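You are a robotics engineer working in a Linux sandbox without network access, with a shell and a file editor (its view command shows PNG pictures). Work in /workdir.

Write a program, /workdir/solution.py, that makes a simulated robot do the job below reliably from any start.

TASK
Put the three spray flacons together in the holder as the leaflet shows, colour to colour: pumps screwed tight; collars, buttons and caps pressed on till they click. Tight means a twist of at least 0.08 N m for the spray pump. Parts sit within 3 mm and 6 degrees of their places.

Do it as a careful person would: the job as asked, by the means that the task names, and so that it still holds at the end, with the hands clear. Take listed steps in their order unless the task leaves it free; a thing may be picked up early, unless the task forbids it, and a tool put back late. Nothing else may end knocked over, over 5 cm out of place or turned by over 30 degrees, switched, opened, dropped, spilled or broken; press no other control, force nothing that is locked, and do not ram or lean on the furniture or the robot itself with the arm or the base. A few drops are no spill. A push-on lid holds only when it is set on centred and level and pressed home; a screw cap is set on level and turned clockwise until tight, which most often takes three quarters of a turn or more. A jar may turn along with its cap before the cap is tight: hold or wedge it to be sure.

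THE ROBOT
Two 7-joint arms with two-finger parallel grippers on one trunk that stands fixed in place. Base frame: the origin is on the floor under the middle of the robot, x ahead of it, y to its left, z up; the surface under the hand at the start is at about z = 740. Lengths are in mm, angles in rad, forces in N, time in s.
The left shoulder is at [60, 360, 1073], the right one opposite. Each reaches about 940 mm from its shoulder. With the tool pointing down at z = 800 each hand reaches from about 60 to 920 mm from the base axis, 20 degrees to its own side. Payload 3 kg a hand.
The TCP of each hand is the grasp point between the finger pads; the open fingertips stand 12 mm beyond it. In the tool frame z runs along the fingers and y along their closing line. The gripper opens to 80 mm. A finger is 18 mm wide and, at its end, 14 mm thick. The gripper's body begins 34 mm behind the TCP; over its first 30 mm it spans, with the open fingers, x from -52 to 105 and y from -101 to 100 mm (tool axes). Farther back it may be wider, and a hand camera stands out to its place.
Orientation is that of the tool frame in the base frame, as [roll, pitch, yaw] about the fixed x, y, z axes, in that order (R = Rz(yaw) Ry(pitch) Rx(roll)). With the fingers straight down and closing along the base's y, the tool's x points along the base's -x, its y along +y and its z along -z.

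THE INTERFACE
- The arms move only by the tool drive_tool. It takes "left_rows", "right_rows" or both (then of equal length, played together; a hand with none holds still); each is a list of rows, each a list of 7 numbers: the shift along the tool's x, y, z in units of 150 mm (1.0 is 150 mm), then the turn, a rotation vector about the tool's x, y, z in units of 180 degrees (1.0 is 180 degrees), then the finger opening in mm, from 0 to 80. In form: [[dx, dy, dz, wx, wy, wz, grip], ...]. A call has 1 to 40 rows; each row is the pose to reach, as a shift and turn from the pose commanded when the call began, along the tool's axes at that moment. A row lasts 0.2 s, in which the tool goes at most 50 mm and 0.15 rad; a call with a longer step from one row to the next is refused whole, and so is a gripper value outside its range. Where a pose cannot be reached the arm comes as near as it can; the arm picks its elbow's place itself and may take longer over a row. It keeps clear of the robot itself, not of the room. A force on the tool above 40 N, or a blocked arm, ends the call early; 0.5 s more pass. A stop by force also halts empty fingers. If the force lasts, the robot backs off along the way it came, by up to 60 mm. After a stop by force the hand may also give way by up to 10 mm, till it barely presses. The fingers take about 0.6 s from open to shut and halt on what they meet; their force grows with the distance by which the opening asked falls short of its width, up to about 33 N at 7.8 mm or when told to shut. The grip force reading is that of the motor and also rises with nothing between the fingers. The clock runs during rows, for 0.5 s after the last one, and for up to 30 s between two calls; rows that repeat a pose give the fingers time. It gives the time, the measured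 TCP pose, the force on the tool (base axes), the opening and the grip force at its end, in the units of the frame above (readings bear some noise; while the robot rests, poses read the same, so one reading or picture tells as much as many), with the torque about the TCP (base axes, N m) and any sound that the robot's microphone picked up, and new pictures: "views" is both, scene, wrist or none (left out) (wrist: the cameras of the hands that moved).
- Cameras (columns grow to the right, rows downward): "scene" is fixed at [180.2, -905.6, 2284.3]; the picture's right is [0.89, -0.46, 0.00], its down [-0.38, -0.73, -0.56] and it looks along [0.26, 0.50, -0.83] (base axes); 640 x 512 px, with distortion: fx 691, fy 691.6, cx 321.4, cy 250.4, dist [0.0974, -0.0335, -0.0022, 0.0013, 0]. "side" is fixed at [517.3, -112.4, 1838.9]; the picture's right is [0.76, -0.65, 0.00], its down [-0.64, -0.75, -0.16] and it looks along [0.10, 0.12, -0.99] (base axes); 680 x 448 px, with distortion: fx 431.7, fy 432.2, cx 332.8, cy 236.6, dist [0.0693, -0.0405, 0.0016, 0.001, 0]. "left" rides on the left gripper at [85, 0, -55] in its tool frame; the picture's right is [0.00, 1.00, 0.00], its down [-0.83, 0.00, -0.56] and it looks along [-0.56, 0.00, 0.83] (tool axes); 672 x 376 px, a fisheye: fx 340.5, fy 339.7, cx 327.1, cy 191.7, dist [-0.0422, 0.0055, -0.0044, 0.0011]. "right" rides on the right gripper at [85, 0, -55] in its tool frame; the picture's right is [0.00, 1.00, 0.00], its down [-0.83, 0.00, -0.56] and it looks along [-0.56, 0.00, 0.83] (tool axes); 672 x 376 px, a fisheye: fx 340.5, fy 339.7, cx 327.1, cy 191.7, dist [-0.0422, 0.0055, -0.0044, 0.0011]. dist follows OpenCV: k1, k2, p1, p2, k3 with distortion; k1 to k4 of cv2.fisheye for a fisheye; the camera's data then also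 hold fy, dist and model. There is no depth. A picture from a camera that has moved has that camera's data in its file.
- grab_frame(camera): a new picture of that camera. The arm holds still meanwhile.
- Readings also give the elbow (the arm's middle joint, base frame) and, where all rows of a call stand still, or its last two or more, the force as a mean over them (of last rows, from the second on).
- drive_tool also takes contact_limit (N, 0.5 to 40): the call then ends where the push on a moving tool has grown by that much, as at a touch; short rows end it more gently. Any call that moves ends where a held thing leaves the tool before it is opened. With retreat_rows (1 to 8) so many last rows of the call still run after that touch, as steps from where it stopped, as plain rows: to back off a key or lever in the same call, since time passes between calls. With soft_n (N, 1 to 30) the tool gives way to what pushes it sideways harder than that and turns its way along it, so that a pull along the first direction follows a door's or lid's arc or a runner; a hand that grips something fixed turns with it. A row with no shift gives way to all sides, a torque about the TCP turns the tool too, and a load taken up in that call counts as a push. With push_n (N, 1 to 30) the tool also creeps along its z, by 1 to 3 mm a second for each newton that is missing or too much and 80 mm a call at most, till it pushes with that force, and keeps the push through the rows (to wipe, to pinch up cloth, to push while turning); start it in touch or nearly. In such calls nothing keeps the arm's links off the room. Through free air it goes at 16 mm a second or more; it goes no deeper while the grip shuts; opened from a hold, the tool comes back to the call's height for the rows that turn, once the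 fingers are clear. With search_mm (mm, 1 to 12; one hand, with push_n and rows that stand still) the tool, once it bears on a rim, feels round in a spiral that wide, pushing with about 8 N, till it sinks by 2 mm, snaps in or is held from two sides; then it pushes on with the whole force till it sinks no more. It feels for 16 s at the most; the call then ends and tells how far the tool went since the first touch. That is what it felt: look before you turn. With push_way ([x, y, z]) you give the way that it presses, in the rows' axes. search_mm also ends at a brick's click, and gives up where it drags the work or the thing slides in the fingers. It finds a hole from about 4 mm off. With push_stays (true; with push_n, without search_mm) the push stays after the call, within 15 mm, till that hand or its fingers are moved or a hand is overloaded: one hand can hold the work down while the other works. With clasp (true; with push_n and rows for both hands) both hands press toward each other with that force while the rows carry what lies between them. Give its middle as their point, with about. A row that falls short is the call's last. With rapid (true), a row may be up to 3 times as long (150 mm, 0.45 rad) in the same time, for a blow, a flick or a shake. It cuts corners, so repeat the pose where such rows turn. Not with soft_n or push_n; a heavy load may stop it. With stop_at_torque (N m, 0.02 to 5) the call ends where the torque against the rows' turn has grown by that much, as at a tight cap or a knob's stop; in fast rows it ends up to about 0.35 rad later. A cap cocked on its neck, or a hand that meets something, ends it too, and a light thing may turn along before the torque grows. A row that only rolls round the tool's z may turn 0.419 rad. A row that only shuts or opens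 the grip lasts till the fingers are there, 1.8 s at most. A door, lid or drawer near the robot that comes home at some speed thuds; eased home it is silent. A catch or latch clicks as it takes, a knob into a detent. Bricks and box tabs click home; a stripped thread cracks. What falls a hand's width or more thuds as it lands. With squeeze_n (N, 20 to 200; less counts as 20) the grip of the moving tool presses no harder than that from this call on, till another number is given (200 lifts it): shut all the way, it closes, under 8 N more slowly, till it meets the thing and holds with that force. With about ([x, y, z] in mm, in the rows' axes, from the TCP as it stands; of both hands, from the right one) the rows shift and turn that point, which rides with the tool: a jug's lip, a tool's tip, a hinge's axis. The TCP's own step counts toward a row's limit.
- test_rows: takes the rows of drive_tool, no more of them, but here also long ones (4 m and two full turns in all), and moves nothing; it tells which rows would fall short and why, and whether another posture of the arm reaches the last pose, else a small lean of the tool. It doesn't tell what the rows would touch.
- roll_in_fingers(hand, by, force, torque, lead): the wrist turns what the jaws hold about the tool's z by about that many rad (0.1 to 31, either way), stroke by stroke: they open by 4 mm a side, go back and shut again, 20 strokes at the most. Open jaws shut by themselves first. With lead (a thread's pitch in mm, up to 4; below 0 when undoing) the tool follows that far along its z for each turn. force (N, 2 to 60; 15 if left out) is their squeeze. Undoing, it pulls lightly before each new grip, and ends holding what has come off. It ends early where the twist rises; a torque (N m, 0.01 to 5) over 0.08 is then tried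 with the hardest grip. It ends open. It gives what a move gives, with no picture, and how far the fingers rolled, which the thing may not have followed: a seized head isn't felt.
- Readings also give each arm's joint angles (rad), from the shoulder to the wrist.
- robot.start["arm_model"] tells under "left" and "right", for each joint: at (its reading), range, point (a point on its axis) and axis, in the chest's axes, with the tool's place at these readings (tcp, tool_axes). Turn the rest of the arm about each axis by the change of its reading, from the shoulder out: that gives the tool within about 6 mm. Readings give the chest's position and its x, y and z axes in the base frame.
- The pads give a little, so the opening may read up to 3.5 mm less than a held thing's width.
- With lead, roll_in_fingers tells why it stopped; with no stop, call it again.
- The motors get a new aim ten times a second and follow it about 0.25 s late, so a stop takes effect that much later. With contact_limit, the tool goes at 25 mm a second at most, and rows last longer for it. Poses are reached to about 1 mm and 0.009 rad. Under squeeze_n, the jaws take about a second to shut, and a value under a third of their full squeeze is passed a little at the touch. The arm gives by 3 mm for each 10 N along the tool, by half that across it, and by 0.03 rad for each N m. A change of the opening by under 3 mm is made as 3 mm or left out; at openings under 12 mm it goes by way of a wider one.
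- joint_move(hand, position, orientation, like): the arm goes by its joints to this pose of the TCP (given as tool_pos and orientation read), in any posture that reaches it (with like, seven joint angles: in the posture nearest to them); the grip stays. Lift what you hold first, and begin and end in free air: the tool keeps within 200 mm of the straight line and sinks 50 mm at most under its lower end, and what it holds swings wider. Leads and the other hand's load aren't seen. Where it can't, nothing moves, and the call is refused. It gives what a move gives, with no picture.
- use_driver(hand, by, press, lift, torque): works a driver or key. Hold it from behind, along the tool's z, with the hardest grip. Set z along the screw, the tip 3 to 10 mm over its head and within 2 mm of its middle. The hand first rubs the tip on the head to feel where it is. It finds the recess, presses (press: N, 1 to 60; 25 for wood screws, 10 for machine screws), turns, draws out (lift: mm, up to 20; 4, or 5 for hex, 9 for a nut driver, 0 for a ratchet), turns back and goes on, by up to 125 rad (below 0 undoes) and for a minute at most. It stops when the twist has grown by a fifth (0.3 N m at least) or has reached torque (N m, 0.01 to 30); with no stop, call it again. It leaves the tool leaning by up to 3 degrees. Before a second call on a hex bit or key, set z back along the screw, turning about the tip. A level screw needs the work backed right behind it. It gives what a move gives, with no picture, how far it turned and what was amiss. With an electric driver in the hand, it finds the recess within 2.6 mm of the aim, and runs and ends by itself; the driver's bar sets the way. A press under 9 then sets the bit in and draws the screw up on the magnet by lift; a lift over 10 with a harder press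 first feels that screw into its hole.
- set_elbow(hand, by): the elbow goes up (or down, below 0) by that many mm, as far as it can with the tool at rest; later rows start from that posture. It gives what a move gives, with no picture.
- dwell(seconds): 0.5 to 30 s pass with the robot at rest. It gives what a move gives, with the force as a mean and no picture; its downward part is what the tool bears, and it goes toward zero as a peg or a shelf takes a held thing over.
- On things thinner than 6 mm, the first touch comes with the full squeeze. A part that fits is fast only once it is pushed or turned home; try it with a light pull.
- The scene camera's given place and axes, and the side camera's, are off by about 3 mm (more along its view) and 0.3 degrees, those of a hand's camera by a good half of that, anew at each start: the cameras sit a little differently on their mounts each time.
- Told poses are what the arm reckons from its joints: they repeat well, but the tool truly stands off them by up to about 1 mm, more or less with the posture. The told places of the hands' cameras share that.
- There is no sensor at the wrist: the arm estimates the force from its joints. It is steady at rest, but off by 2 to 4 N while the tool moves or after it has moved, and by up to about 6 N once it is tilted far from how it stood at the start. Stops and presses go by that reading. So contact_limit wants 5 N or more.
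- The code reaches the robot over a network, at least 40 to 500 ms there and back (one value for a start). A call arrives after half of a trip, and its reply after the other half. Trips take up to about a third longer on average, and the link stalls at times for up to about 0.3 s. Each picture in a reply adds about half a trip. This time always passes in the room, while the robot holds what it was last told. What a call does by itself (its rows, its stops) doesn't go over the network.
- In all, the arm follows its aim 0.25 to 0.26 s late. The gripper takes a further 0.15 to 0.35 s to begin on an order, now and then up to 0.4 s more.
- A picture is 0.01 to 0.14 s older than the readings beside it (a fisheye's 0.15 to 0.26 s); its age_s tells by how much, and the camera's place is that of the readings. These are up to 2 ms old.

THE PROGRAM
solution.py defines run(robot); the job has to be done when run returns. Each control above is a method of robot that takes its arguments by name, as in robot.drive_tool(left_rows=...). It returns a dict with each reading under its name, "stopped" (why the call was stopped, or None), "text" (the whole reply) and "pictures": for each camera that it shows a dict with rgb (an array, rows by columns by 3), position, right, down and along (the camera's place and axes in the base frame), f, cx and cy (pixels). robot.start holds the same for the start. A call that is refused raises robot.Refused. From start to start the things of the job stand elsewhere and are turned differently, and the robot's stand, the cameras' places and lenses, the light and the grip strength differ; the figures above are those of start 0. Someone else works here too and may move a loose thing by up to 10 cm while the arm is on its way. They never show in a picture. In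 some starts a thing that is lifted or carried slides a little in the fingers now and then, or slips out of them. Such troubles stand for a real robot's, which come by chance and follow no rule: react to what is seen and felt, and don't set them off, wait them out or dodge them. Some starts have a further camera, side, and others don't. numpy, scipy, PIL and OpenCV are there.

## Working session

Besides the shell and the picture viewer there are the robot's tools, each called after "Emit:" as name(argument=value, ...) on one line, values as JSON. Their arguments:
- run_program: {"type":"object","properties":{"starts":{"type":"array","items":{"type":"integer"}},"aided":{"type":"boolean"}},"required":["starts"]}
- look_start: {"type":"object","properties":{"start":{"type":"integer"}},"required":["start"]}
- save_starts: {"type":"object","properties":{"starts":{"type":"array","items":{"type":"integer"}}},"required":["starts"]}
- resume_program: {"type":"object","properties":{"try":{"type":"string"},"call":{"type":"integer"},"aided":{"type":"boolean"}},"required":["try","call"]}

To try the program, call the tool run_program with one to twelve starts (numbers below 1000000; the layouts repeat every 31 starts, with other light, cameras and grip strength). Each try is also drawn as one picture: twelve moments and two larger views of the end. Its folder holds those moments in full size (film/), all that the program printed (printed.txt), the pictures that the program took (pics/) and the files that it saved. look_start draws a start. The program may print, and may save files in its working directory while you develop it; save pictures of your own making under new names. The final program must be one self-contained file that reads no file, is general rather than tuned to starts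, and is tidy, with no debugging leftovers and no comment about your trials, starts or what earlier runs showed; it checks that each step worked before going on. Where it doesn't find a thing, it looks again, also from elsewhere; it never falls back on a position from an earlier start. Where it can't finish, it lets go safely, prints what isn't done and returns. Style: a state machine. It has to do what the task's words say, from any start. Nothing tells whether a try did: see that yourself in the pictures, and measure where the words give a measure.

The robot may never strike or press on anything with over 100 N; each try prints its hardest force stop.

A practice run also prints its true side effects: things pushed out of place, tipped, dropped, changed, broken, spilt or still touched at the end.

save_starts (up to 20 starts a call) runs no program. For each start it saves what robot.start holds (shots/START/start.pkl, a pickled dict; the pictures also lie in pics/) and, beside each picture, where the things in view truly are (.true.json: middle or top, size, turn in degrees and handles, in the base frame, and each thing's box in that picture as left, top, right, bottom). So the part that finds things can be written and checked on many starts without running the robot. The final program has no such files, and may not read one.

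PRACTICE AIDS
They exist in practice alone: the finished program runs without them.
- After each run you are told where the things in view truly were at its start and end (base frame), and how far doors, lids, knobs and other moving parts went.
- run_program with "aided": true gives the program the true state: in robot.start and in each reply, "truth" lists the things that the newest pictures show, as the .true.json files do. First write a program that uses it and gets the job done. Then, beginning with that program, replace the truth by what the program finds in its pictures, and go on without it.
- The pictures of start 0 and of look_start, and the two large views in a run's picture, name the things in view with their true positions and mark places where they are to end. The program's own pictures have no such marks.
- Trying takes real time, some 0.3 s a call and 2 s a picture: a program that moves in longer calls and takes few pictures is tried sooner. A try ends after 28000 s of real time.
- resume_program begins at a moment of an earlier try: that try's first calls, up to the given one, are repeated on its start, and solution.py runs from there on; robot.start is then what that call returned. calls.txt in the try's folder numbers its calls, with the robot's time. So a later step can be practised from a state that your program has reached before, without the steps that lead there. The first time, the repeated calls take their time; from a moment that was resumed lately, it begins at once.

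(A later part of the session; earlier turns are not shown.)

```bash
cd /workdir; wc runs/019_start0/printed.txt; cut -c1-210 runs/019_start0/printed.txt | head -150
```

```text
  480  8951 47921 runs/019_start0/printed.txt
[   0    0.0] SURVEY None  j3 0.1
[  22   29.7]   update 19s missing [] holder [761.7  19.2 737.4] -26 0.65
[  22   29.7]       red flacon [749.4 214.  775.9] ax[0. 0. 1.] sc0.74 ce0.12
[  22   29.7]       green flacon [647.  373.6 776.5] ax[0. 0. 1.] sc0.45 ce0.12
[  22   29.7]       blue flacon [639.  300.  777.7] ax[0. 0. 1.] sc0.74 ce0.12
[  22   29.7]       white pump [815.6 238.1 810.8] ax[0. 0. 1.] sc0.75 ce0.12
[  22   29.7]       white pump [805.3 307.3 811.5] ax[0. 0. 1.] sc0.71 ce0.12
[  22   29.7]       white pump [795.1 376.4 811.4] ax[0. 0. 1.] sc0.60 ce0.12
[  22   29.7]       gold collar [ 598.9 -224.   752.8] ax[0. 0. 1.] sc0.87 ce0.21
[  22   29.7]       gold collar [ 652.9 -472.4  747. ] ax[0. 0. 1.] sc0.82 ce0.18
[  22   29.7]       gold collar [ 762.7 -439.4  752.8] ax[0. 0. 1.] sc0.81 ce0.17
[  22   29.7]       black button [ 765.9 -253.1  751.4] ax[0. 0. 1.] sc0.84 ce0.17
[  22   29.7]       black button [ 545.1 -404.9  746.5] ax[0. 0. 1.] sc0.92 ce0.17
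[  22   29.7]       black button [ 853.2 -393.8  745.7] ax[0. 0. 1.] sc0.79 ce0.14
[  22   29.7]       red cap [ 593.  -376.9  761. ] ax[-0.92  0.4   0.02] sc0.84 ce0.01
[  22   29.7]       green cap [ 829.1 -168.4  752.2] ax[ 0.99 -0.15 -0.  ] sc0.66 ce0.02
[  22   29.7]       blue cap [ 710.1 -405.6  760.8] ax[0.83 0.56 0.01] sc0.73 ce0.01
[  22   29.7]   plan left (639.0 300.0 809.7 | 175 30) -> (831.1 -9.7 807.4 | -26 30) w30 cost 2.2  0.0s
[  22   29.7] APPROACH blue blue flacon j3 0.3
[  29   61.7]   seen blue flacon [638.5 300.  777.3] ax[0. 0. 1.] sc0.54 ce0.12 moved [-0.5  0.  -0.3]  ERR[-2.5  0.  -0.2] tilt0
[  29   61.7]   plan left (638.5 300.0 809.3 | 174 30) -> (831.1 -9.7 807.4 | -26 30) w30 cost 2.2  0.0s
[  29   61.7] PICK blue blue flacon j3 -0.0
[  32   69.3]    drive left 11 {'contact_limit': 8.0} -> [638.1 300.  809.2] F [-0.3  1.   0.7] Mz -0.03 w 39.1 gf 0.0  
[  33   70.6]    drive left 1 {'squeeze_n': 200.0} -> [638.2 300.  809.3] F [-0.1  1.2  0.9] Mz -0.03 w 29.8 gf 33.0  
[  35   73.4] AIM blue blue flacon j3 -0.1
[  40   82.7]   holder [763.5  19.2 739.9] -26.2 sc0.83 moved [1.8 0.  2.5]  ERR[-0.5  0.2 -0.1] tilt0
[  40   82.7]   in hand blue flacon [17.  -0.2 26.7] ax[-0.51  0.01 -0.86] sc0.64 ce0.12 shift [ 0.5 -0.2 -0.7] turn [-0.   0.5 -0.1]
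[  40   82.7]   placing (833.8 -9.8 809.5 | -26 31) goal [833.   -9.5 777.9] base-pocket [0. 0.]
[  40   82.7] MOUNT blue blue flacon j3 -0.4
[  42   86.8]    drive left 6 {'contact_limit': 8.0} -> [833.8 -10.  832.5] F [-1.  -0.1  0.1] Mz 0.34 w 29.8 gf 33.1  
[  43   90.2]    drive left 14 {'contact_limit': 6.0} -> [834.1  -9.9 809.7] F [2.6 0.  1.3] Mz 0.26 w 29.8 gf 33.0  
[  45   93.3] CHECK blue blue flacon j3 -0.4
[  50   98.3]   holder [763.4  19.2 739.8] -26.3 sc0.94 moved [-0.1 -0.  -0.1]  ERR[-0.6 -0.8 -0.2] tilt0
[  50   98.3]   seen blue flacon [833.2 -10.5 776.3] ax[0. 0. 1.] sc0.60 ce0.12 moved [-0.2 -0.7 -1.8]  ERR[ 0.2 -0.5 -1.2] tilt0
[  50   98.3]   HEIGHT -1.47
The blue flacon is home in the blue pocket.
[  50   98.3]   plan left (647.0 373.6 802.1 | -80 6) -> (765.7 23.6 803.4 | -26 6) w30 cost 0.1  0.1s
[  50   98.3] APPROACH green green flacon j3 -0.5
[  55  106.3]   seen green flacon [647.1 370.9 776.1] ax[0. 0. 1.] sc0.59 ce0.12 moved [ 0.  -2.7 -0.4]  ERR[ 0.1 -2.1 -1.4] tilt0
[  55  106.3]   plan left (647.1 370.9 801.7 | -76 6) -> (765.7 23.6 803.4 | -26 6) w30 cost 0.2  0.1s
[  55  106.3] PICK green green flacon j3 -0.4
[  62  117.8]    drive left 12 {'contact_limit': 8.0} -> [647.  371.2 802.1] F [-0.3  0.   0.5] Mz 0.16 w 38.5 gf 0.1  
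[  63  118.8]    drive left 2 {'contact_limit': 8.0} -> [646.9 370.8 801.7] F [-0.8 -0.3 -0.2] Mz 0.01 w 38.5 gf 0.0  
[  64  120.0]    drive left 1 {'squeeze_n': 200.0} -> [647.  370.9 801.9] F [-0.6 -0.2  0. ] Mz 0.06 w 29.8 gf 32.9  
[  66  122.9] AIM green green flacon j3 -0.4
[  70  129.0]   holder [763.3  19.5 740. ] -26.3 sc0.89 moved [-0.1  0.3  0.2]  ERR[-0.7 -0.5 -0. ] tilt0
[  70  129.0]   in hand green flacon [ 1.5 -0.1 26.6] ax[-0.13  0.   -0.99] sc0.60 ce0.12 shift [-1.2 -0.1  1. ] turn [-0.   1.2 -0.1]
[  70  129.0]   placing (763.9 24.9 804.5 | -27 7) goal [765.6  24.  778. ] base-pocket [0. 0.]
[  70  129.0] MOUNT green green flacon j3 -0.5
[  72  133.1]    drive left 6 {'contact_limit': 8.0} -> [763.6  25.3 827.2] F [-0.4  0.  -1. ] Mz -0.03 w 29.8 gf 32.7  
[  73  134.1]    drive left 2 {'contact_limit': 8.0} -> [764.6  25.  828. ] F [-0.9 -0.2 -1.3] Mz -0.02 w 29.8 gf 33.1  
[  74  135.1]    drive left 2 {'contact_limit': 8.0} -> [763.7  24.6 826.9] F [-0.8  0.5 -1.7] Mz 0.11 w 29.8 gf 33.1  
[  75  136.1]    drive left 2 {'contact_limit': 8.0} -> [763.9  24.7 828. ] F [-0.4  0.2 -1.8] Mz -0.04 w 29.8 gf 33.4  
[  76  138.2]    drive left 14 {'contact_limit': 6.0} -> [764.8  25.  821.4] F [ 0.6 -0.5 -0.9] Mz -0.02 w 29.8 gf 32.9 STOP stopped in row 8 (left hand): the force on the tool changed by as much as was asked; 
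[  77  141.3]    drive left 10 {'push_n': 8, 'search_mm': 3} -> [766.6  24.  802.2] F [-0.6  0.   1.5] Mz 0.13 w 29.8 gf 32.8 STOP stopped in row 10 (left hand): it sank and bears again, or is held from two sid
[  77  141.3]     time: 141.3 | left_tool_pos: [766.6, 24.0, 802.2] | left_orientation: [-3.142, 0.124, 2.676] | left_wrist_force: [-0.6, 0.0, 1.5] | left_mean force: [1.0, -0.86, 3.39] | left_moment: [0.05, 0.
[  79  144.2] CHECK green green flacon j3 -0.5
[  84  149.5]   holder [763.3  19.4 740. ] -26.2 sc0.79 moved [-0.1 -0.1  0. ]  ERR[-0.7 -0.6  0. ] tilt0
[  84  149.5]   seen green flacon [766.7  23.8 776.1] ax[0. 0. 1.] sc0.53 ce0.12 moved [-1.5  0.7  0.5]  ERR[ 0.7 -0.2 -1.4] tilt0
[  84  149.5]   HEIGHT -1.93
The green flacon is home in the green pocket.
[  84  149.5]   plan left (749.4 214.0 801.5 | -27 0) -> (698.2 57.0 803.6 | -26 0) w30 cost 0.2  0.1s
[  84  149.5] APPROACH red red flacon j3 -0.5
[  89  156.1]   seen red flacon [750.7 213.4 776.7] ax[0. 0. 1.] sc0.60 ce0.12 moved [ 1.3 -0.6  0.8]  ERR[ 0.7 -0.6 -0.8] tilt0
[  89  156.1]   plan left (750.7 213.4 802.3 | -29 0) -> (698.2 57.0 803.6 | -26 0) w30 cost 0.2  0.1s
[  89  156.1] PICK red red flacon j3 -0.5
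[  92  163.0]    drive left 12 {'contact_limit': 8.0} -> [750.4 213.4 802.7] F [-0.1 -0.2 -0.3] Mz 0.09 w 39.0 gf 0.1  
[  93  164.0]    drive left 2 {'contact_limit': 8.0} -> [750.4 213.4 802.7] F [ 0.2  0.2 -0.2] Mz 0.06 w 39.0 gf 0.0  
[  94  165.1]    drive left 2 {'contact_limit': 8.0} -> [751.3 213.5 801.4] F [ 0.3  0.3 -0.1] Mz 0.14 w 39.0 gf 0.1  
[  95  166.1]    drive left 2 {'contact_limit': 8.0} -> [750.  213.1 802.4] F [ 0.7  0.7 -0.8] Mz 0.04 w 39.0 gf 0.0  
[  96  167.3]    drive left 1 {'squeeze_n': 200.0} -> [750.1 213.5 802.4] F [ 0.   0.8 -0.5] Mz -0.02 w 29.8 gf 32.8  
[  98  170.1] AIM red red flacon j3 -0.5
[ 102  175.3]   holder [763.3  19.8 740.3] -26.2 sc0.82 moved [0.1 0.4 0.3]  ERR[-0.7 -0.2  0.3] tilt0
[ 102  175.3]   in hand red flacon [-1.7 -0.2 26.3] ax[-0.04  0.   -1.  ] sc0.63 ce0.12 shift [-1.2 -0.2  0.6] turn [-0.1  2.1  0. ]
[ 102  175.3]   placing (695.8 58.8 804.5 | -26 2) goal [698.2  57.4 778.3] base-pocket [0. 0.]
[ 102  175.3] MOUNT red red flacon j3 -0.5
[ 104  179.5]    drive left 6 {'contact_limit': 8.0} -> [695.7  59.  828.2] F [-0.5  0.6 -1.1] Mz 0.05 w 29.8 gf 32.7  
[ 105  180.6]    drive left 2 {'contact_limit': 8.0} -> [696.2  57.8 826.8] F [-0.1  0.4 -0.6] Mz 0.0 w 29.8 gf 32.9  
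[ 106  181.6]    drive left 2 {'contact_limit': 8.0} -> [696.1  59.1 827.3] F [ 0.1 -0.4 -1. ] Mz -0.05 w 29.8 gf 33.2  
[ 107  182.6]    drive left 2 {'contact_limit': 8.0} -> [696.   59.1 827.3] F [ 0.  -0.4 -0.9] Mz -0.05 w 29.8 gf 32.8  
[ 108  185.0]    drive left 14 {'contact_limit': 6.0} -> [696.3  58.1 816.6] F [ 2.  -1.4 -0.7] Mz 0.05 w 29.8 gf 33.6 STOP stopped in row 9 (left hand): the force on the tool changed by as much as was asked; t
[ 109  202.5]    drive left 10 {'push_n': 8, 'search_mm': 3} -> [697.   59.  802.6] F [-1.2 -0.5 -0.1] Mz 0.05 w 29.8 gf 32.8 STOP stopped in row 10 (left hand): it sank and bears again, or is held from two sid
[ 109  202.5]     time: 202.5 | left_tool_pos: [697.0, 59.0, 802.6] | left_orientation: [3.136, 0.024, 2.691] | left_wrist_force: [-1.2, -0.5, -0.1] | left_mean force: [0.56, -0.48, 4.99] | left_moment: [-0.09,
[ 111  205.6] CHECK red red flacon j3 -0.5
[ 116  210.8]   holder [762.3  21.5 739.5] -26.0 sc0.72 moved [-1.   1.8 -0.9]  ERR[-0.7 -0.5 -0.5] tilt0
[ 116  210.8]   seen red flacon [698.5  59.2 776.7] ax[0. 0. 1.] sc0.63 ce0.12 moved [-0.6  1.4  0.3]  ERR[ 0.5  0.2 -0.8] tilt0
[ 116  210.8]   HEIGHT -0.79
The red flacon is home in the red pocket.
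[ 116  210.8]   plan left (795.1 376.4 821.8 | -91 24) -> (831.9 -6.8 827.9 | -26 24) w20 cost 1.7  0.5s
[ 116  210.8] APPROACH blue white pump j3 -0.5
[ 121  218.1]   seen white pump [796.9 376.1 812.4] ax[0. 0. 1.] sc0.53 ce0.12 moved [ 1.8 -0.3  1. ]  ERR[-0.1  0.1 -0.1] tilt0
[ 121  218.1]   plan left (796.9 376.1 822.8 | -89 24) -> (831.9 -6.8 827.9 | -26 24) w20 cost 1.5  0.5s
[ 121  218.1] PICK blue white pump j3 -0.2
[ 128  229.1]    drive left 10 {'contact_limit': 8.0} -> [796.7 376.5 823. ] F [-0.9  0.5  0.8] Mz 0.16 w 28.6 gf 0.1  
[ 129  230.6]    drive left 1 {'squeeze_n': 28.0} -> [796.7 376.5 823.2] F [-0.8  0.5  0.7] Mz 0.1 w 18.6 gf 26.3  
[ 131  234.2] AIM blue white pump j3 -0.2
[ 135  239.9]   holder [761.9  21.5 739.6] -25.9 sc0.67 moved [-0.3 -0.   0.1]  ERR[-1.1 -0.5 -0.4] tilt0
[ 135  239.9]   in hand white pump [ 4.2 -0.1 10.1] ax[-0.4   0.   -0.92] sc0.29 ce0.12 shift [ 0.1 -0.1  0.1] turn [ 0.  -0.6 -0. ]
[ 135  239.9]   placing (831.8 -7.1 827.9 | -40 24) goal [831.9  -7.3 817. ] base-pocket [ 0.3 -0.6]
[ 135  239.9] MOUNT blue white pump j3 -0.4
[ 137  246.8]    drive left 16 {'contact_limit': 8.0} -> [832.1  -6.9 840.7] F [ 0.5 -0.9 -0.8] Mz 0.31 w 18.6 gf 25.8  
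[ 138  247.8]    drive left 2 {'contact_limit': 8.0} -> [831.8  -7.  840.5] F [ 0.5 -0.9 -1. ] Mz 0.32 w 18.6 gf 25.7  
[ 139  248.8]    drive left 2 {'contact_limit': 8.0} -> [831.7  -7.4 840.1] F [ 0.1 -0.9 -1.2] Mz 0.21 w 18.6 gf 26.1  
[ 140  249.8]    drive left 2 {'contact_limit': 8.0} -> [831.9  -7.3 840.3] F [-0.4 -0.9 -1.5] Mz 0.22 w 18.6 gf 25.8  
[ 141  252.0]    drive left 8 {'contact_limit': 6.0} -> [831.7  -6.9 834.4] F [-1.6  0.   2.9] Mz 0.28 w 18.6 gf 26.0  
[ 143  255.1] TIGHTEN blue white pump j3 -0.3
[ 143  255.1]   stroke left (831.6 -6.7 828.0 | 4 30) 59.99999999999999
[ 148  261.0]   holder [762.1  21.5 739.3] -26.0 sc0.65 moved [ 0.2  0.  -0.2]  ERR[-0.9 -0.5 -0.7] tilt0
[ 148  261.0]   seen None moved  
[ 148  261.0] TROUBLE: the white pump is not where it was.
[ 148  261.0] RECOVER blue  j3 -0.4
[ 149  263.6] SURVEY blue  j3 -0.4
[ 171  294.1]   update 1s missing [] holder [760.6  21.7 737.9] -26 0.56
[ 171  294.1] TIGHTEN blue white pump j3 0.3
[ 171  294.1]   stroke left (830.1 -6.7 826.3 | 4 30) 59.99999999999999
[ 178  306.5]   holder [762.6  21.4 739. ] -26.0 sc0.63 moved [ 2.1 -0.4  1.1]  ERR[-0.4 -0.6 -1. ] tilt0
[ 178  306.5]   seen None moved  
[ 178  306.5] TROUBLE: the white pump is not where it was.
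[ 178  306.5] RECOVER blue  j3 0.3
[ 179  309.2] SURVEY blue  j3 0.4
[ 201  339.9]   update 1s missing [] holder [760.7  21.3 738. ] -26 0.56
[ 201  339.9] TIGHTEN blue white pump j3 0.3
[ 201  339.9]   stroke right (830.3 -7.1 825.1 | 64 30) 59.99999999999999
[ 206  348.1]   holder [761.3  22.8 737.4] -26.4 sc0.62 moved [ 0.6  1.5 -0.6]  ERR[-1.7  0.8 -2.6] tilt0
[ 206  348.1]   seen white pump [830.4  -6.6 821. ] ax[0. 0. 1.] sc0.38 ce0.12 moved [-0.2  0.6  0.2]  ERR[-1.6  0.4 -2.5] tilt0
[ 206  348.1]   HEIGHT 5.69
[ 210  357.5]    drive right 12 {'contact_limit': 8.0} -> [830.1  -7.2 823.6] F [ 2.1  1.4 -0.8] Mz 0.09 w 28.9 gf 0.1  
[ 211  358.5]    drive right 2 {'contact_limit': 8.0} -> [830.7  -6.6 823.7] F [0.  0.6 3.5] Mz -0.05 w 28.9 gf 0.2  
[ 212  359.5]    drive right 2 {'contact_limit': 8.0} -> [830.5  -6.9 823.6] F [-1.4 -0.1  3.9] Mz -0.06 w 28.9 gf 0.7  
[ 213  360.5]    drive right 2 {'contact_limit': 8.0} -> [830.1  -7.3 823.5] F [0.9 0.  4. ] Mz -0.05 w 28.9 gf 0.1  
[ 214  361.9]    drive right 1 {'squeeze_n': 28.0} -> [830.8  -6.9 823.8] F [-1.6  0.6  6.2] Mz -0.15 w 18.9 gf 25.8  
[ 218  371.8]    drive right 6 {'contact_limit': 8.0} -> [829.8  -5.1 823.7] F [1.2 6.6 7.6] Mz -0.12 w 28.9 gf 0.0  
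[ 219  372.8]    drive right 2 {'contact_limit': 8.0} -> [829.9  -5.7 823.9] F [-2.6  8.   9.8] Mz -0.26 w 29.2 gf 0.8  
[ 220  373.9]    drive right 2 {'contact_limit': 8.0} -> [830.2  -6.  824. ] F [-4.   7.  10.8] Mz -0.25 w 29.2 gf 1.8  
[ 221  374.9]    drive right 2 {'contact_limit': 8.0} -> [830.2  -5.8 823.8] F [-4.1  6.  13.3] Mz -0.06 w 29.5 gf 2.3  
[ 222  376.3]    drive right 1 {'squeeze_n': 28.0} -> [831.   -7.8 823.5] F [-2.   5.4 11.1] Mz -0.08 w 19.1 gf 25.3  
[ 226  386.1]    drive right 6 {'contact_limit': 8.0} -> [832.7  -8.1 823.5] F [ 4.2  1.6 13.9] Mz -0.11 w 28.8 gf 0.1  
[ 227  387.9]    drive right 6 {'contact_limit': 8.0} -> [831.7  -8.1 823.5] F [ 5.8 -1.3 11.1] Mz -0.09 w 29.2 gf 0.6  
[ 228  389.8]    drive right 6 {'contact_limit': 8.0} -> [831.   -7.5 823.5] F [ 6.8 -2.5 12.6] Mz -0.1 w 30.4 gf 4.6  
[ 229  390.9]    drive right 2 {'contact_limit': 8.0} -> [831.1  -7.8 823.4] F [ 6.5 -6.2 13.8] Mz -0.05 w 30.4 gf 4.4  
[ 230  391.9]    drive right 1 {'squeeze_n': 28.0} -> [829.4  -6.4 823.6] F [ 1.9  1.5 -0.6] Mz -0.01 w 22.3 gf 0.4 STOP stopped in row 1 (right hand): the force on the tool passed its limit at 40 N (the readin
[ 234  400.5]    drive right 2 {'contact_limit': 8.0} -> [830.1  -6.  823.4] F [2.8 3.  4.2] Mz 0.09 w 28.6 gf 0.0  
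[ 235  401.5]    drive right 2 {'contact_limit': 8.0} -> [830.3  -6.1 823.4] F [-3.3  2.   5.5] Mz -0.08 w 28.8 gf 0.5  
[ 236  402.5]    drive right 2 {'contact_limit': 8.0} -> [830.6  -6.  823.4] F [-2.8  4.1  4.7] Mz -0.1 w 28.6 gf 0.0  
[ 237  403.5]    drive right 2 {'contact_limit': 8.0} -> [830.4  -6.4 823.5] F [-4.   4.4  5.4] Mz -0.17 w 29.1 gf 1.8  
[ 238  404.8]    drive right 1 {'squeeze_n': 28.0} -> [830.5  -8.2 823.5] F [4.4 1.8 5.6] Mz 0.01 w 18.8 gf 25.8  
[ 242  415.1]    drive right 6 {'contact_limit': 8.0} -> [831.2  -6.2 824.3] F [2.7 5.9 7.4] Mz -0.3 w 28.5 gf 0.2  
[ 243  416.1]    drive right 2 {'contact_limit': 8.0} -> [831.2  -6.3 824.3] F [2.9 6.4 9.8] Mz -0.3 w 28.5 gf 0.1  
[ 244  417.1]    drive right 2 {'contact_limit': 8.0} -> [831.1  -6.9 824.2] F [ 6.7  8.  10. ] Mz -0.19 w 28.6 gf 0.0  
[ 245  418.1]    drive right 2 {'contact_limit': 8.0} -> [831.2  -7.  824.2] F [ 5.5  6.1 13.7] Mz -0.12 w 28.6 gf 0.0  
```

View /workdir/runs/019_start0/film.png

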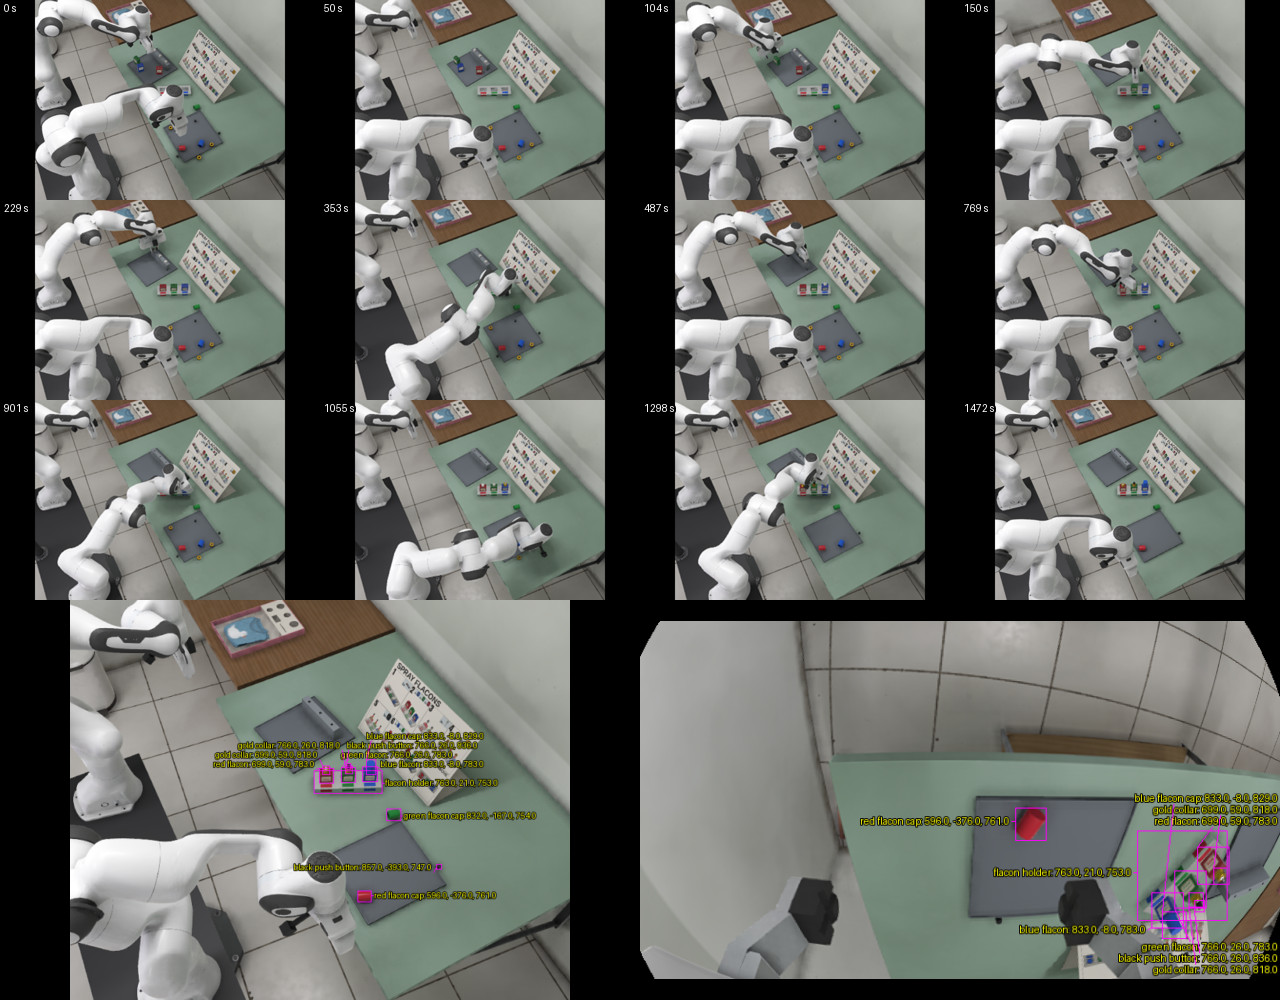

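```bash
cd /workdir; ls -la --time-style=full-iso runs/019_start0 runs/018_start0 | cut -c24-; sed -n 151,330p runs/019_start0/printed.txt | grep -v "drive .* 2 {'contact_limit': 8.0}" | cut -c1-175 | sed 's/ gf [0-9.]*//; s/contact_limit/cl/'
```

```text
nt   4096 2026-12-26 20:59:29.455844213 +0000 .
nt   4096 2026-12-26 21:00:48.339840671 +0000 ..
nt   4096 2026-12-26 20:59:29.439844214 +0000 film
nt 788332 1970-01-01 00:00:00.000000000 +0000 film.png
nt     67 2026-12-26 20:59:21.599259983 +0000 log.pkl.gz
nt   4096 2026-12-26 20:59:20.968713294 +0000 pics
nt    552 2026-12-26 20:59:21.599259983 +0000 printed.txt
nt  80519 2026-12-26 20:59:20.379844621 +0000 solution.py



nt    4096 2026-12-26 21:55:43.319692697 +0000 .
nt    4096 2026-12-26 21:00:48.339840671 +0000 ..
nt   18331 1970-01-01 00:00:00.000000000 +0000 calls.txt
nt    4096 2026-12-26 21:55:43.211692702 +0000 film
nt 1320166 1970-01-01 00:00:00.000000000 +0000 film.png
nt 1332860 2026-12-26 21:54:11.103696838 +0000 log.pkl.gz
nt   12288 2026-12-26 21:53:28.722316692 +0000 pics
nt   47921 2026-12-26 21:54:11.103696838 +0000 printed.txt
nt   80673 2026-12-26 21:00:48.348308907 +0000 solution.py
[ 246  419.6]    drive right 1 {'squeeze_n': 28.0} -> [830.6  -7.8 824.2] F [ 4.4  4.6 13.8] Mz 0.03 w 18.6  
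[ 250  429.2] TROUBLE: the fingers met something beside the pump.
[ 250  429.2] RECOVER blue white pump j3 0.6
[ 251  431.4] SURVEY blue white pump j3 0.6
[ 273  462.9]   update 1s missing [] holder [761.   21.1 736.4] -26 0.61
[ 273  462.9]   plan left (805.8 307.2 820.8 | -1 6) -> (763.2 25.6 823.5 | -11 6) w20 cost 0.1  0.7s
[ 273  462.9] APPROACH green white pump j3 0.3
[ 278  471.4]   seen white pump [806.3 307.  812.2] ax[0. 0. 1.] sc0.87 ce0.12 moved [ 0.6 -0.2  0.5]  ERR[-0.7  0.  -0.3] tilt0
[ 278  471.4]   plan left (806.3 307.0 821.3 | 3 6) -> (763.2 25.6 823.5 | -11 6) w20 cost 0.1  0.6s
[ 278  471.4] PICK green white pump j3 0.2
[ 283  481.1]    drive left 10 {'cl': 8.0} -> [806.2 306.9 820.8] F [1.1 0.5 1.1] Mz 0.13 w 28.9  
[ 287  485.5]    drive left 1 {'squeeze_n': 28.0} -> [806.  307.2 821.4] F [ 0.5  0.4 -0.2] Mz -0.11 w 18.8  
[ 289  489.2] AIM green white pump j3 0.1
[ 293  494.7]   holder [762.4  21.4 739. ] -26.2 sc0.72 moved [1.4 0.3 2.6]  ERR[-0.6 -0.6 -1. ] tilt0
[ 293  494.7]   in hand white pump [ 0.4 -0.1  8.7] ax[-0.09  0.   -1.  ] sc0.55 ce0.12 shift [-0.2 -0.1 -0.5] turn [ 0.1 -0.8 -0. ]
[ 293  494.7]   placing (764.2 26.1 825.5 | -11 5) goal [764.5  26.  816.8] base-pocket [-0.1  0.1]
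[ 293  494.7] MOUNT green white pump j3 0.2
[ 295  501.5]    drive left 16 {'cl': 8.0} -> [764.3  26.5 838.5] F [ 0.  -0.5  0.4] Mz 0.19 w 18.8  
[ 299  506.5]    drive left 8 {'cl': 6.0} -> [763.9  26.1 833. ] F [ 0.1 -0.3  1.5] Mz 0.21 w 18.8 STOP stopped in row 6 (left hand): the force on the tool 
[ 300  523.8]    drive left 10 {'push_n': 8, 'search_mm': 3} -> [763.8  25.9 830.7] F [-0.8 -0.1  7.1] Mz 0.05 w 18.6  
[ 300  523.8]     time: 523.8 | left_tool_pos: [763.8, 25.9, 830.7] | left_orientation: [-3.136, 0.087, 2.862] | left_wrist_force: [-0.8, -0.1, 7.1] | left_mean force: [-1.2, 
[ 302  527.2] TIGHTEN green white pump j3 0.2
[ 302  527.2]   stroke left (764.6 25.9 824.8 | 34 6) 135.0
[ 307  533.2]   holder [762.3  21.2 739.7] -26.0 sc0.66 moved [-0.1 -0.2  0.7]  ERR[-0.7  0.2 -0.3] tilt0
[ 307  533.2]   seen white pump [764.5  25.8 823.2] ax[0. 0. 1.] sc0.74 ce0.12 moved [0.4 0.1 1.1]  ERR[-0.5 -0.2 -0.3] tilt0
[ 307  533.2]   HEIGHT 5.52
[ 310  542.2]    drive left 11 {'cl': 8.0} -> [764.5  25.7 825.6] F [-0.8 -0.3 -0.2] Mz 0.1 w 28.9  
[ 311  543.6]    drive left 1 {'squeeze_n': 28.0} -> [764.5  25.7 825.7] F [-0.7 -0.3 -0.1] Mz 0.1 w 18.9  
[ 316  557.5]    drive left 1 {'squeeze_n': 28.0} -> [764.4  25.9 825.4] F [ 0.1 -0.6  0.5] Mz 0.04 w 18.8  
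[ 324  575.0]    drive left 1 {'squeeze_n': 28.0} -> [764.3  26.1 826.3] F [ 0.1  0.  -1.6] Mz 0.03 w 18.9  
[ 331  591.0]    drive left 1 {'squeeze_n': 28.0} -> [764.5  26.1 825.5] F [ 0.2 -0.5 -0.5] Mz -0.04 w 18.8  
[ 336  604.9]    drive left 1 {'squeeze_n': 28.0} -> [765.1  25.5 825.2] F [ 0.2 -0.1 -1.2] Mz 0.08 w 18.8  
[ 344  622.3]    drive left 1 {'squeeze_n': 28.0} -> [764.7  26.1 825.3] F [-0.1 -1.4 -0.9] Mz 0.01 w 18.6  
[ 350  637.3]    drive left 1 {'squeeze_n': 28.0} -> [764.9  26.2 825.4] F [-0.7 -0.1 -0.1] Mz -0.05 w 18.6  
[ 358  652.4]   holder [762.1  21.4 739.7] -26.1 sc0.67 moved [-0.1  0.2  0. ]  ERR[-0.9  0.4 -0.3] tilt0
[ 358  652.4]   seen white pump [764.   26.2 817.4] ax[0. 0. 1.] sc0.82 ce0.12 moved [-0.5  0.4 -5.8]  ERR[-1.   0.2 -0.1] tilt0
[ 358  652.4]   HEIGHT -0.33
The white pump is home in the green pocket.
[ 358  652.4]   plan left (816.2 238.1 820.1 | -1 0) -> (697.0 58.8 826.8 | -26 0) w20 cost 0.1  0.9s
[ 358  652.4] APPROACH red white pump j3 0.3
[ 363  659.2]   seen white pump [816.4 238.  812.9] ax[0. 0. 1.] sc0.95 ce0.12 moved [ 0.3 -0.1  1.9]  ERR[-1.6 -0.   0.4] tilt0
[ 363  659.2]   plan left (816.4 238.0 820.7 | 1 0) -> (697.0 58.8 825.5 | -26 0) w20 cost 0.0  0.8s
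[ 363  659.2] PICK red white pump j3 0.2
[ 369  670.0]    drive left 10 {'cl': 8.0} -> [816.7 237.8 821. ] F [ 0.3 -0.1 -0.9] Mz -0.02 w 28.9  
[ 370  671.4]    drive left 1 {'squeeze_n': 28.0} -> [816.7 237.9 821. ] F [ 0.3 -0.1 -0.9] Mz -0.02 w 18.8  
[ 372  675.1] AIM red white pump j3 0.2
[ 376  680.6]   holder [762.2  21.4 739.7] -26.0 sc0.67 moved [0.1 0.  0. ]  ERR[-0.8  0.4 -0.3] tilt0
[ 376  680.6]   in hand white pump [ 0.4 -0.1  8.1] ax[ 0.01 -0.   -1.  ] sc0.37 ce0.12 shift [ 0.1 -0.1 -0.1] turn [ 0.  -0.9 -0. ]
[ 376  680.6]   placing (697.5 58.4 825.8 | -26 -1) goal [697.1  58.5 817.7] base-pocket [ 0.  -0.2]
[ 376  680.6] MOUNT red white pump j3 0.3
[ 378  687.3]    drive left 16 {'cl': 8.0} -> [697.4  58.  837.8] F [0.5 0.3 1.1] Mz 0.07 w 18.8  
[ 382  692.2]    drive left 8 {'cl': 6.0} -> [696.9  58.5 832.2] F [0.3 0.1 0.4] Mz -0.09 w 18.8 STOP stopped in row 6 (left hand): the force on the tool ch
[ 384  695.3] TIGHTEN red white pump j3 0.3
[ 384  695.3]   stroke left (697.0 58.8 825.5 | 19 -6) 135.0
[ 389  701.2]   holder [762.3  21.5 739.7] -25.9 sc0.66 moved [ 0.1  0.1 -0. ]  ERR[-0.7  0.5 -0.3] tilt0
[ 389  701.2]   seen white pump [696.4  58.8 823.9] ax[0. 0. 1.] sc0.92 ce0.12 moved [-0.1  0.2 -0.2]  ERR[-0.6 -0.2  0.4] tilt0
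[ 389  701.2]   HEIGHT 6.21
[ 393  711.4]    drive left 11 {'cl': 8.0} -> [696.7  58.  827.1] F [-0.9 -0.2  1.3] Mz -0.12 w 28.9  
[ 397  715.8]    drive left 1 {'squeeze_n': 28.0} -> [696.6  58.3 826. ] F [-0.9  0.8  0.7] Mz -0.07 w 18.8  
[ 402  729.9]    drive left 1 {'squeeze_n': 28.0} -> [696.1  58.9 826.2] F [-0.6  0.1  0. ] Mz -0.2 w 18.8  
[ 407  744.0]    drive left 1 {'squeeze_n': 28.0} -> [696.4  58.5 826.1] F [-0.6  0.5 -0.5] Mz -0.25 w 18.8  
[ 412  758.0]    drive left 1 {'squeeze_n': 28.0} -> [696.1  58.5 826.6] F [ 0.4 -0.2 -0.5] Mz -0.03 w 18.8  
[ 417  771.9]    drive left 1 {'squeeze_n': 28.0} -> [696.4  58.9 826.4] F [-0.3  0.8 -0.3] Mz -0.22 w 18.8  
[ 425  788.5]    drive left 1 {'squeeze_n': 28.0} -> [696.9  58.3 825.3] F [-0.9  0.1 -0.6] Mz -0.12 w 18.8  
[ 432  804.6]    drive left 1 {'squeeze_n': 28.0} -> [696.3  58.6 826.4] F [-0.4  0.4 -0.1] Mz -0.07 w 18.6  
[ 437  818.5]    drive left 1 {'squeeze_n': 28.0} -> [696.2  59.  826.6] F [-0.3 -0.2  0.6] Mz -0.12 w 18.8  
[ 445  833.5]   holder [761.9  21.2 739.6] -26.0 sc0.69 moved [-0.4 -0.3 -0.1]  ERR[-1.1  0.2 -0.4] tilt0
[ 445  833.5]   seen white pump [696.8  58.9 817. ] ax[0. 0. 1.] sc0.82 ce0.12 moved [ 0.4  0.  -6.9]  ERR[-1.2 -0.1 -0.5] tilt0
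[ 445  833.5]   HEIGHT -0.58
The white pump is home in the red pocket.
[ 445  833.5] TIGHTEN blue white pump j3 0.4
[ 445  833.5]   stroke right (831.5 -7.2 828.0 | 64 30) 59.99999999999999
[ 452  847.2]   holder [760.9  21.7 737.7] -26.1 sc0.58 moved [-1.   0.6 -1.8]  ERR[-2.1  0.7 -2.3] tilt0
[ 452  847.2]   seen white pump [830.9  -7.2 819.1] ax[0. 0. 1.] sc0.39 ce0.12 moved [-0.1 -0.   0. ]  ERR[-1.1 -0.2 -2.4] tilt0
[ 452  847.2]   HEIGHT 3.38
[ 456  856.6]    drive right 11 {'cl': 8.0} -> [830.8  -7.6 826.7] F [1.6 1.  0.2] Mz 0.05 w 28.9  
[ 460  861.0]    drive right 1 {'squeeze_n': 28.0} -> [830.6  -7.  825.9] F [-1.3  0.9 -0.7] Mz -0.1 w 18.8  
[ 468  873.9]    drive right 1 {'squeeze_n': 28.0} -> [831.3  -7.6 826.3] F [-0.2  0.1 -1.4] Mz -0.15 w 18.6  
[ 473  884.3]    drive right 1 {'squeeze_n': 28.0} -> [831.   -7.4 826. ] F [0.7 0.5 0.4] Mz -0.07 w 18.6  
[ 481  897.4]    drive right 1 {'squeeze_n': 28.0} -> [830.8  -7.8 825.9] F [-0.9  2.2 -0.3] Mz -0.08 w 18.6  
[ 486  907.2]    drive right 1 {'squeeze_n': 28.0} -> [831.1  -7.5 826. ] F [0.9 0.7 0.5] Mz -0.08 w 18.6  
[ 491  917.0]    drive right 1 {'squeeze_n': 28.0} -> [831.1  -7.  826.4] F [2.3 1.8 0.4] Mz 0.02 w 18.6  
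[ 496  926.8]    drive right 1 {'squeeze_n': 28.0} -> [830.6  -6.8 826.2] F [ 1.8  0.  -0.1] Mz 0.03 w 18.6  
[ 501  937.0]    drive right 1 {'squeeze_n': 28.0} -> [830.8  -7.2 826.4] F [ 0.9  1.  -0.6] Mz -0.08 w 18.6  
[ 506  947.1]    drive right 1 {'squeeze_n': 28.0} -> [830.7  -7.3 826.5] F [2.  2.3 0. ] Mz 0.0 w 18.8  
[ 514  960.2]    drive right 1 {'squeeze_n': 28.0} -> [831.2  -6.7 826. ] F [0.5 1.4 2.1] Mz -0.12 w 18.8  
[ 519  970.5]    drive right 1 {'squeeze_n': 28.0} -> [830.9  -7.4 825.9] F [-0.1  2.1 -1. ] Mz -0.16 w 18.8  
[ 527  982.7]   holder [761.   22.2 737.5] -26.0 sc0.57 moved [ 0.1  0.4 -0.2]  ERR[-2.   1.2 -2.5] tilt0
[ 527  982.7]   seen white pump [831.3  -6.3 814.4] ax[0. 0. 1.] sc0.45 ce0.12 moved [ 0.4  0.9 -4.7]  ERR[-0.7  1.7 -3.1] tilt0
[ 527  982.7]   HEIGHT -1.11
The white pump is home in the blue pocket.
[ 527  982.7]   plan right (599.1 -224.0 762.1 | 120 24) -> (830.6 -6.2 825.1 | 19 24) w24 cost 2.1  0.4s
[ 527  982.7] APPROACH blue gold collar j3 0.2
[ 532  990.8]   seen gold collar [ 600.6 -223.   753.1] ax[0. 0. 1.] sc0.86 ce0.60 moved [1.5 1.  0.6]  ERR[-1.4  0.  -0.9] tilt0
[ 532  990.8]   plan right (600.6 -223.0 762.7 | 118 24) -> (830.6 -6.2 825.1 | 19 24) w24 cost 1.9  0.6s
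[ 532  990.8] PICK blue gold collar j3 1.0
[ 536  999.0]    drive right 8 {'cl': 8.0} -> [ 600.9 -222.5  763. ] F [1.8 1.5 0.2] Mz 0.13 w 33.0  
[ 538 1001.2]    drive right 1 {'squeeze_n': 200.0} -> [ 600.1 -223.   762.5] F [1.6 1.2 1.2] Mz -0.05 w 23.2  
[ 540 1004.0] AIM blue gold collar j3 0.8
[ 544 1010.8]   holder [761.3  21.6 737.5] -26.3 sc0.54 moved [ 0.3 -0.6  0. ]  ERR[-1.7  0.6 -2.5] tilt0
[ 544 1010.8]   in hand gold collar [3.5 0.  8.5] ax[-0.45 -0.   -0.89] sc0.68 ce0.60 shift [-0.4  0.  -0.1] turn [-0.   3.3  0. ]
[ 544 1010.8]   placing (830.1 -7.9 824.4 | 19 27) goal [830.8  -7.7 815.2] base-pocket [-0.  -0.5]
[ 544 1010.8] MOUNT blue gold collar j3 0.1
[ 546 1015.1]    drive right 7 {'cl': 8.0} -> [830.   -8.3 841.2] F [ 0.7  0.  -2. ] Mz 0.01 w 23.2  
[ 550 1020.9]    drive right 11 {'cl': 6.0} -> [829.9  -8.4 827.2] F [1.6 1.  1.6] Mz 0.09 w 23.2  
[ 551 1023.5]    drive right 10 {'push_n': 28, 'soft_n': 3} -> [831.3  -6.9 823.9] F [-0.8  0.6 28.2] Mz -0.04 w 23.2  HEARD snap
[ 553 1027.4] CHECK blue gold collar j3 0.1
[ 558 1033.1]   holder [761.   21.5 737.7] -26.2 sc0.62 moved [-0.3 -0.1  0.2]  ERR[-2.   0.5 -2.3] tilt0
[ 558 1033.1]   seen gold collar [830.9  -7.6 816. ] ax[0. 0. 1.] sc0.90 ce0.60 moved [-1.3 -0.9  1.2]  ERR[-2.1  0.4 -2. ] tilt0
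[ 558 1033.1]   HEIGHT 0.3
The gold collar is home in the blue pocket.
[ 558 1033.1]   plan right (763.0 -436.4 761.2 | 91 12) -> (765.7 27.6 825.3 | 34 12) w24 cost 1.4  0.6s
[ 558 1033.1] APPROACH green gold collar j3 0.1
[ 563 1040.9]   seen gold collar [ 764.5 -437.6  752. ] ax[0. 0. 1.] sc0.86 ce0.50 moved [1.4 1.8 0.5]  ERR[-1.5  1.4 -2. ] tilt0
```

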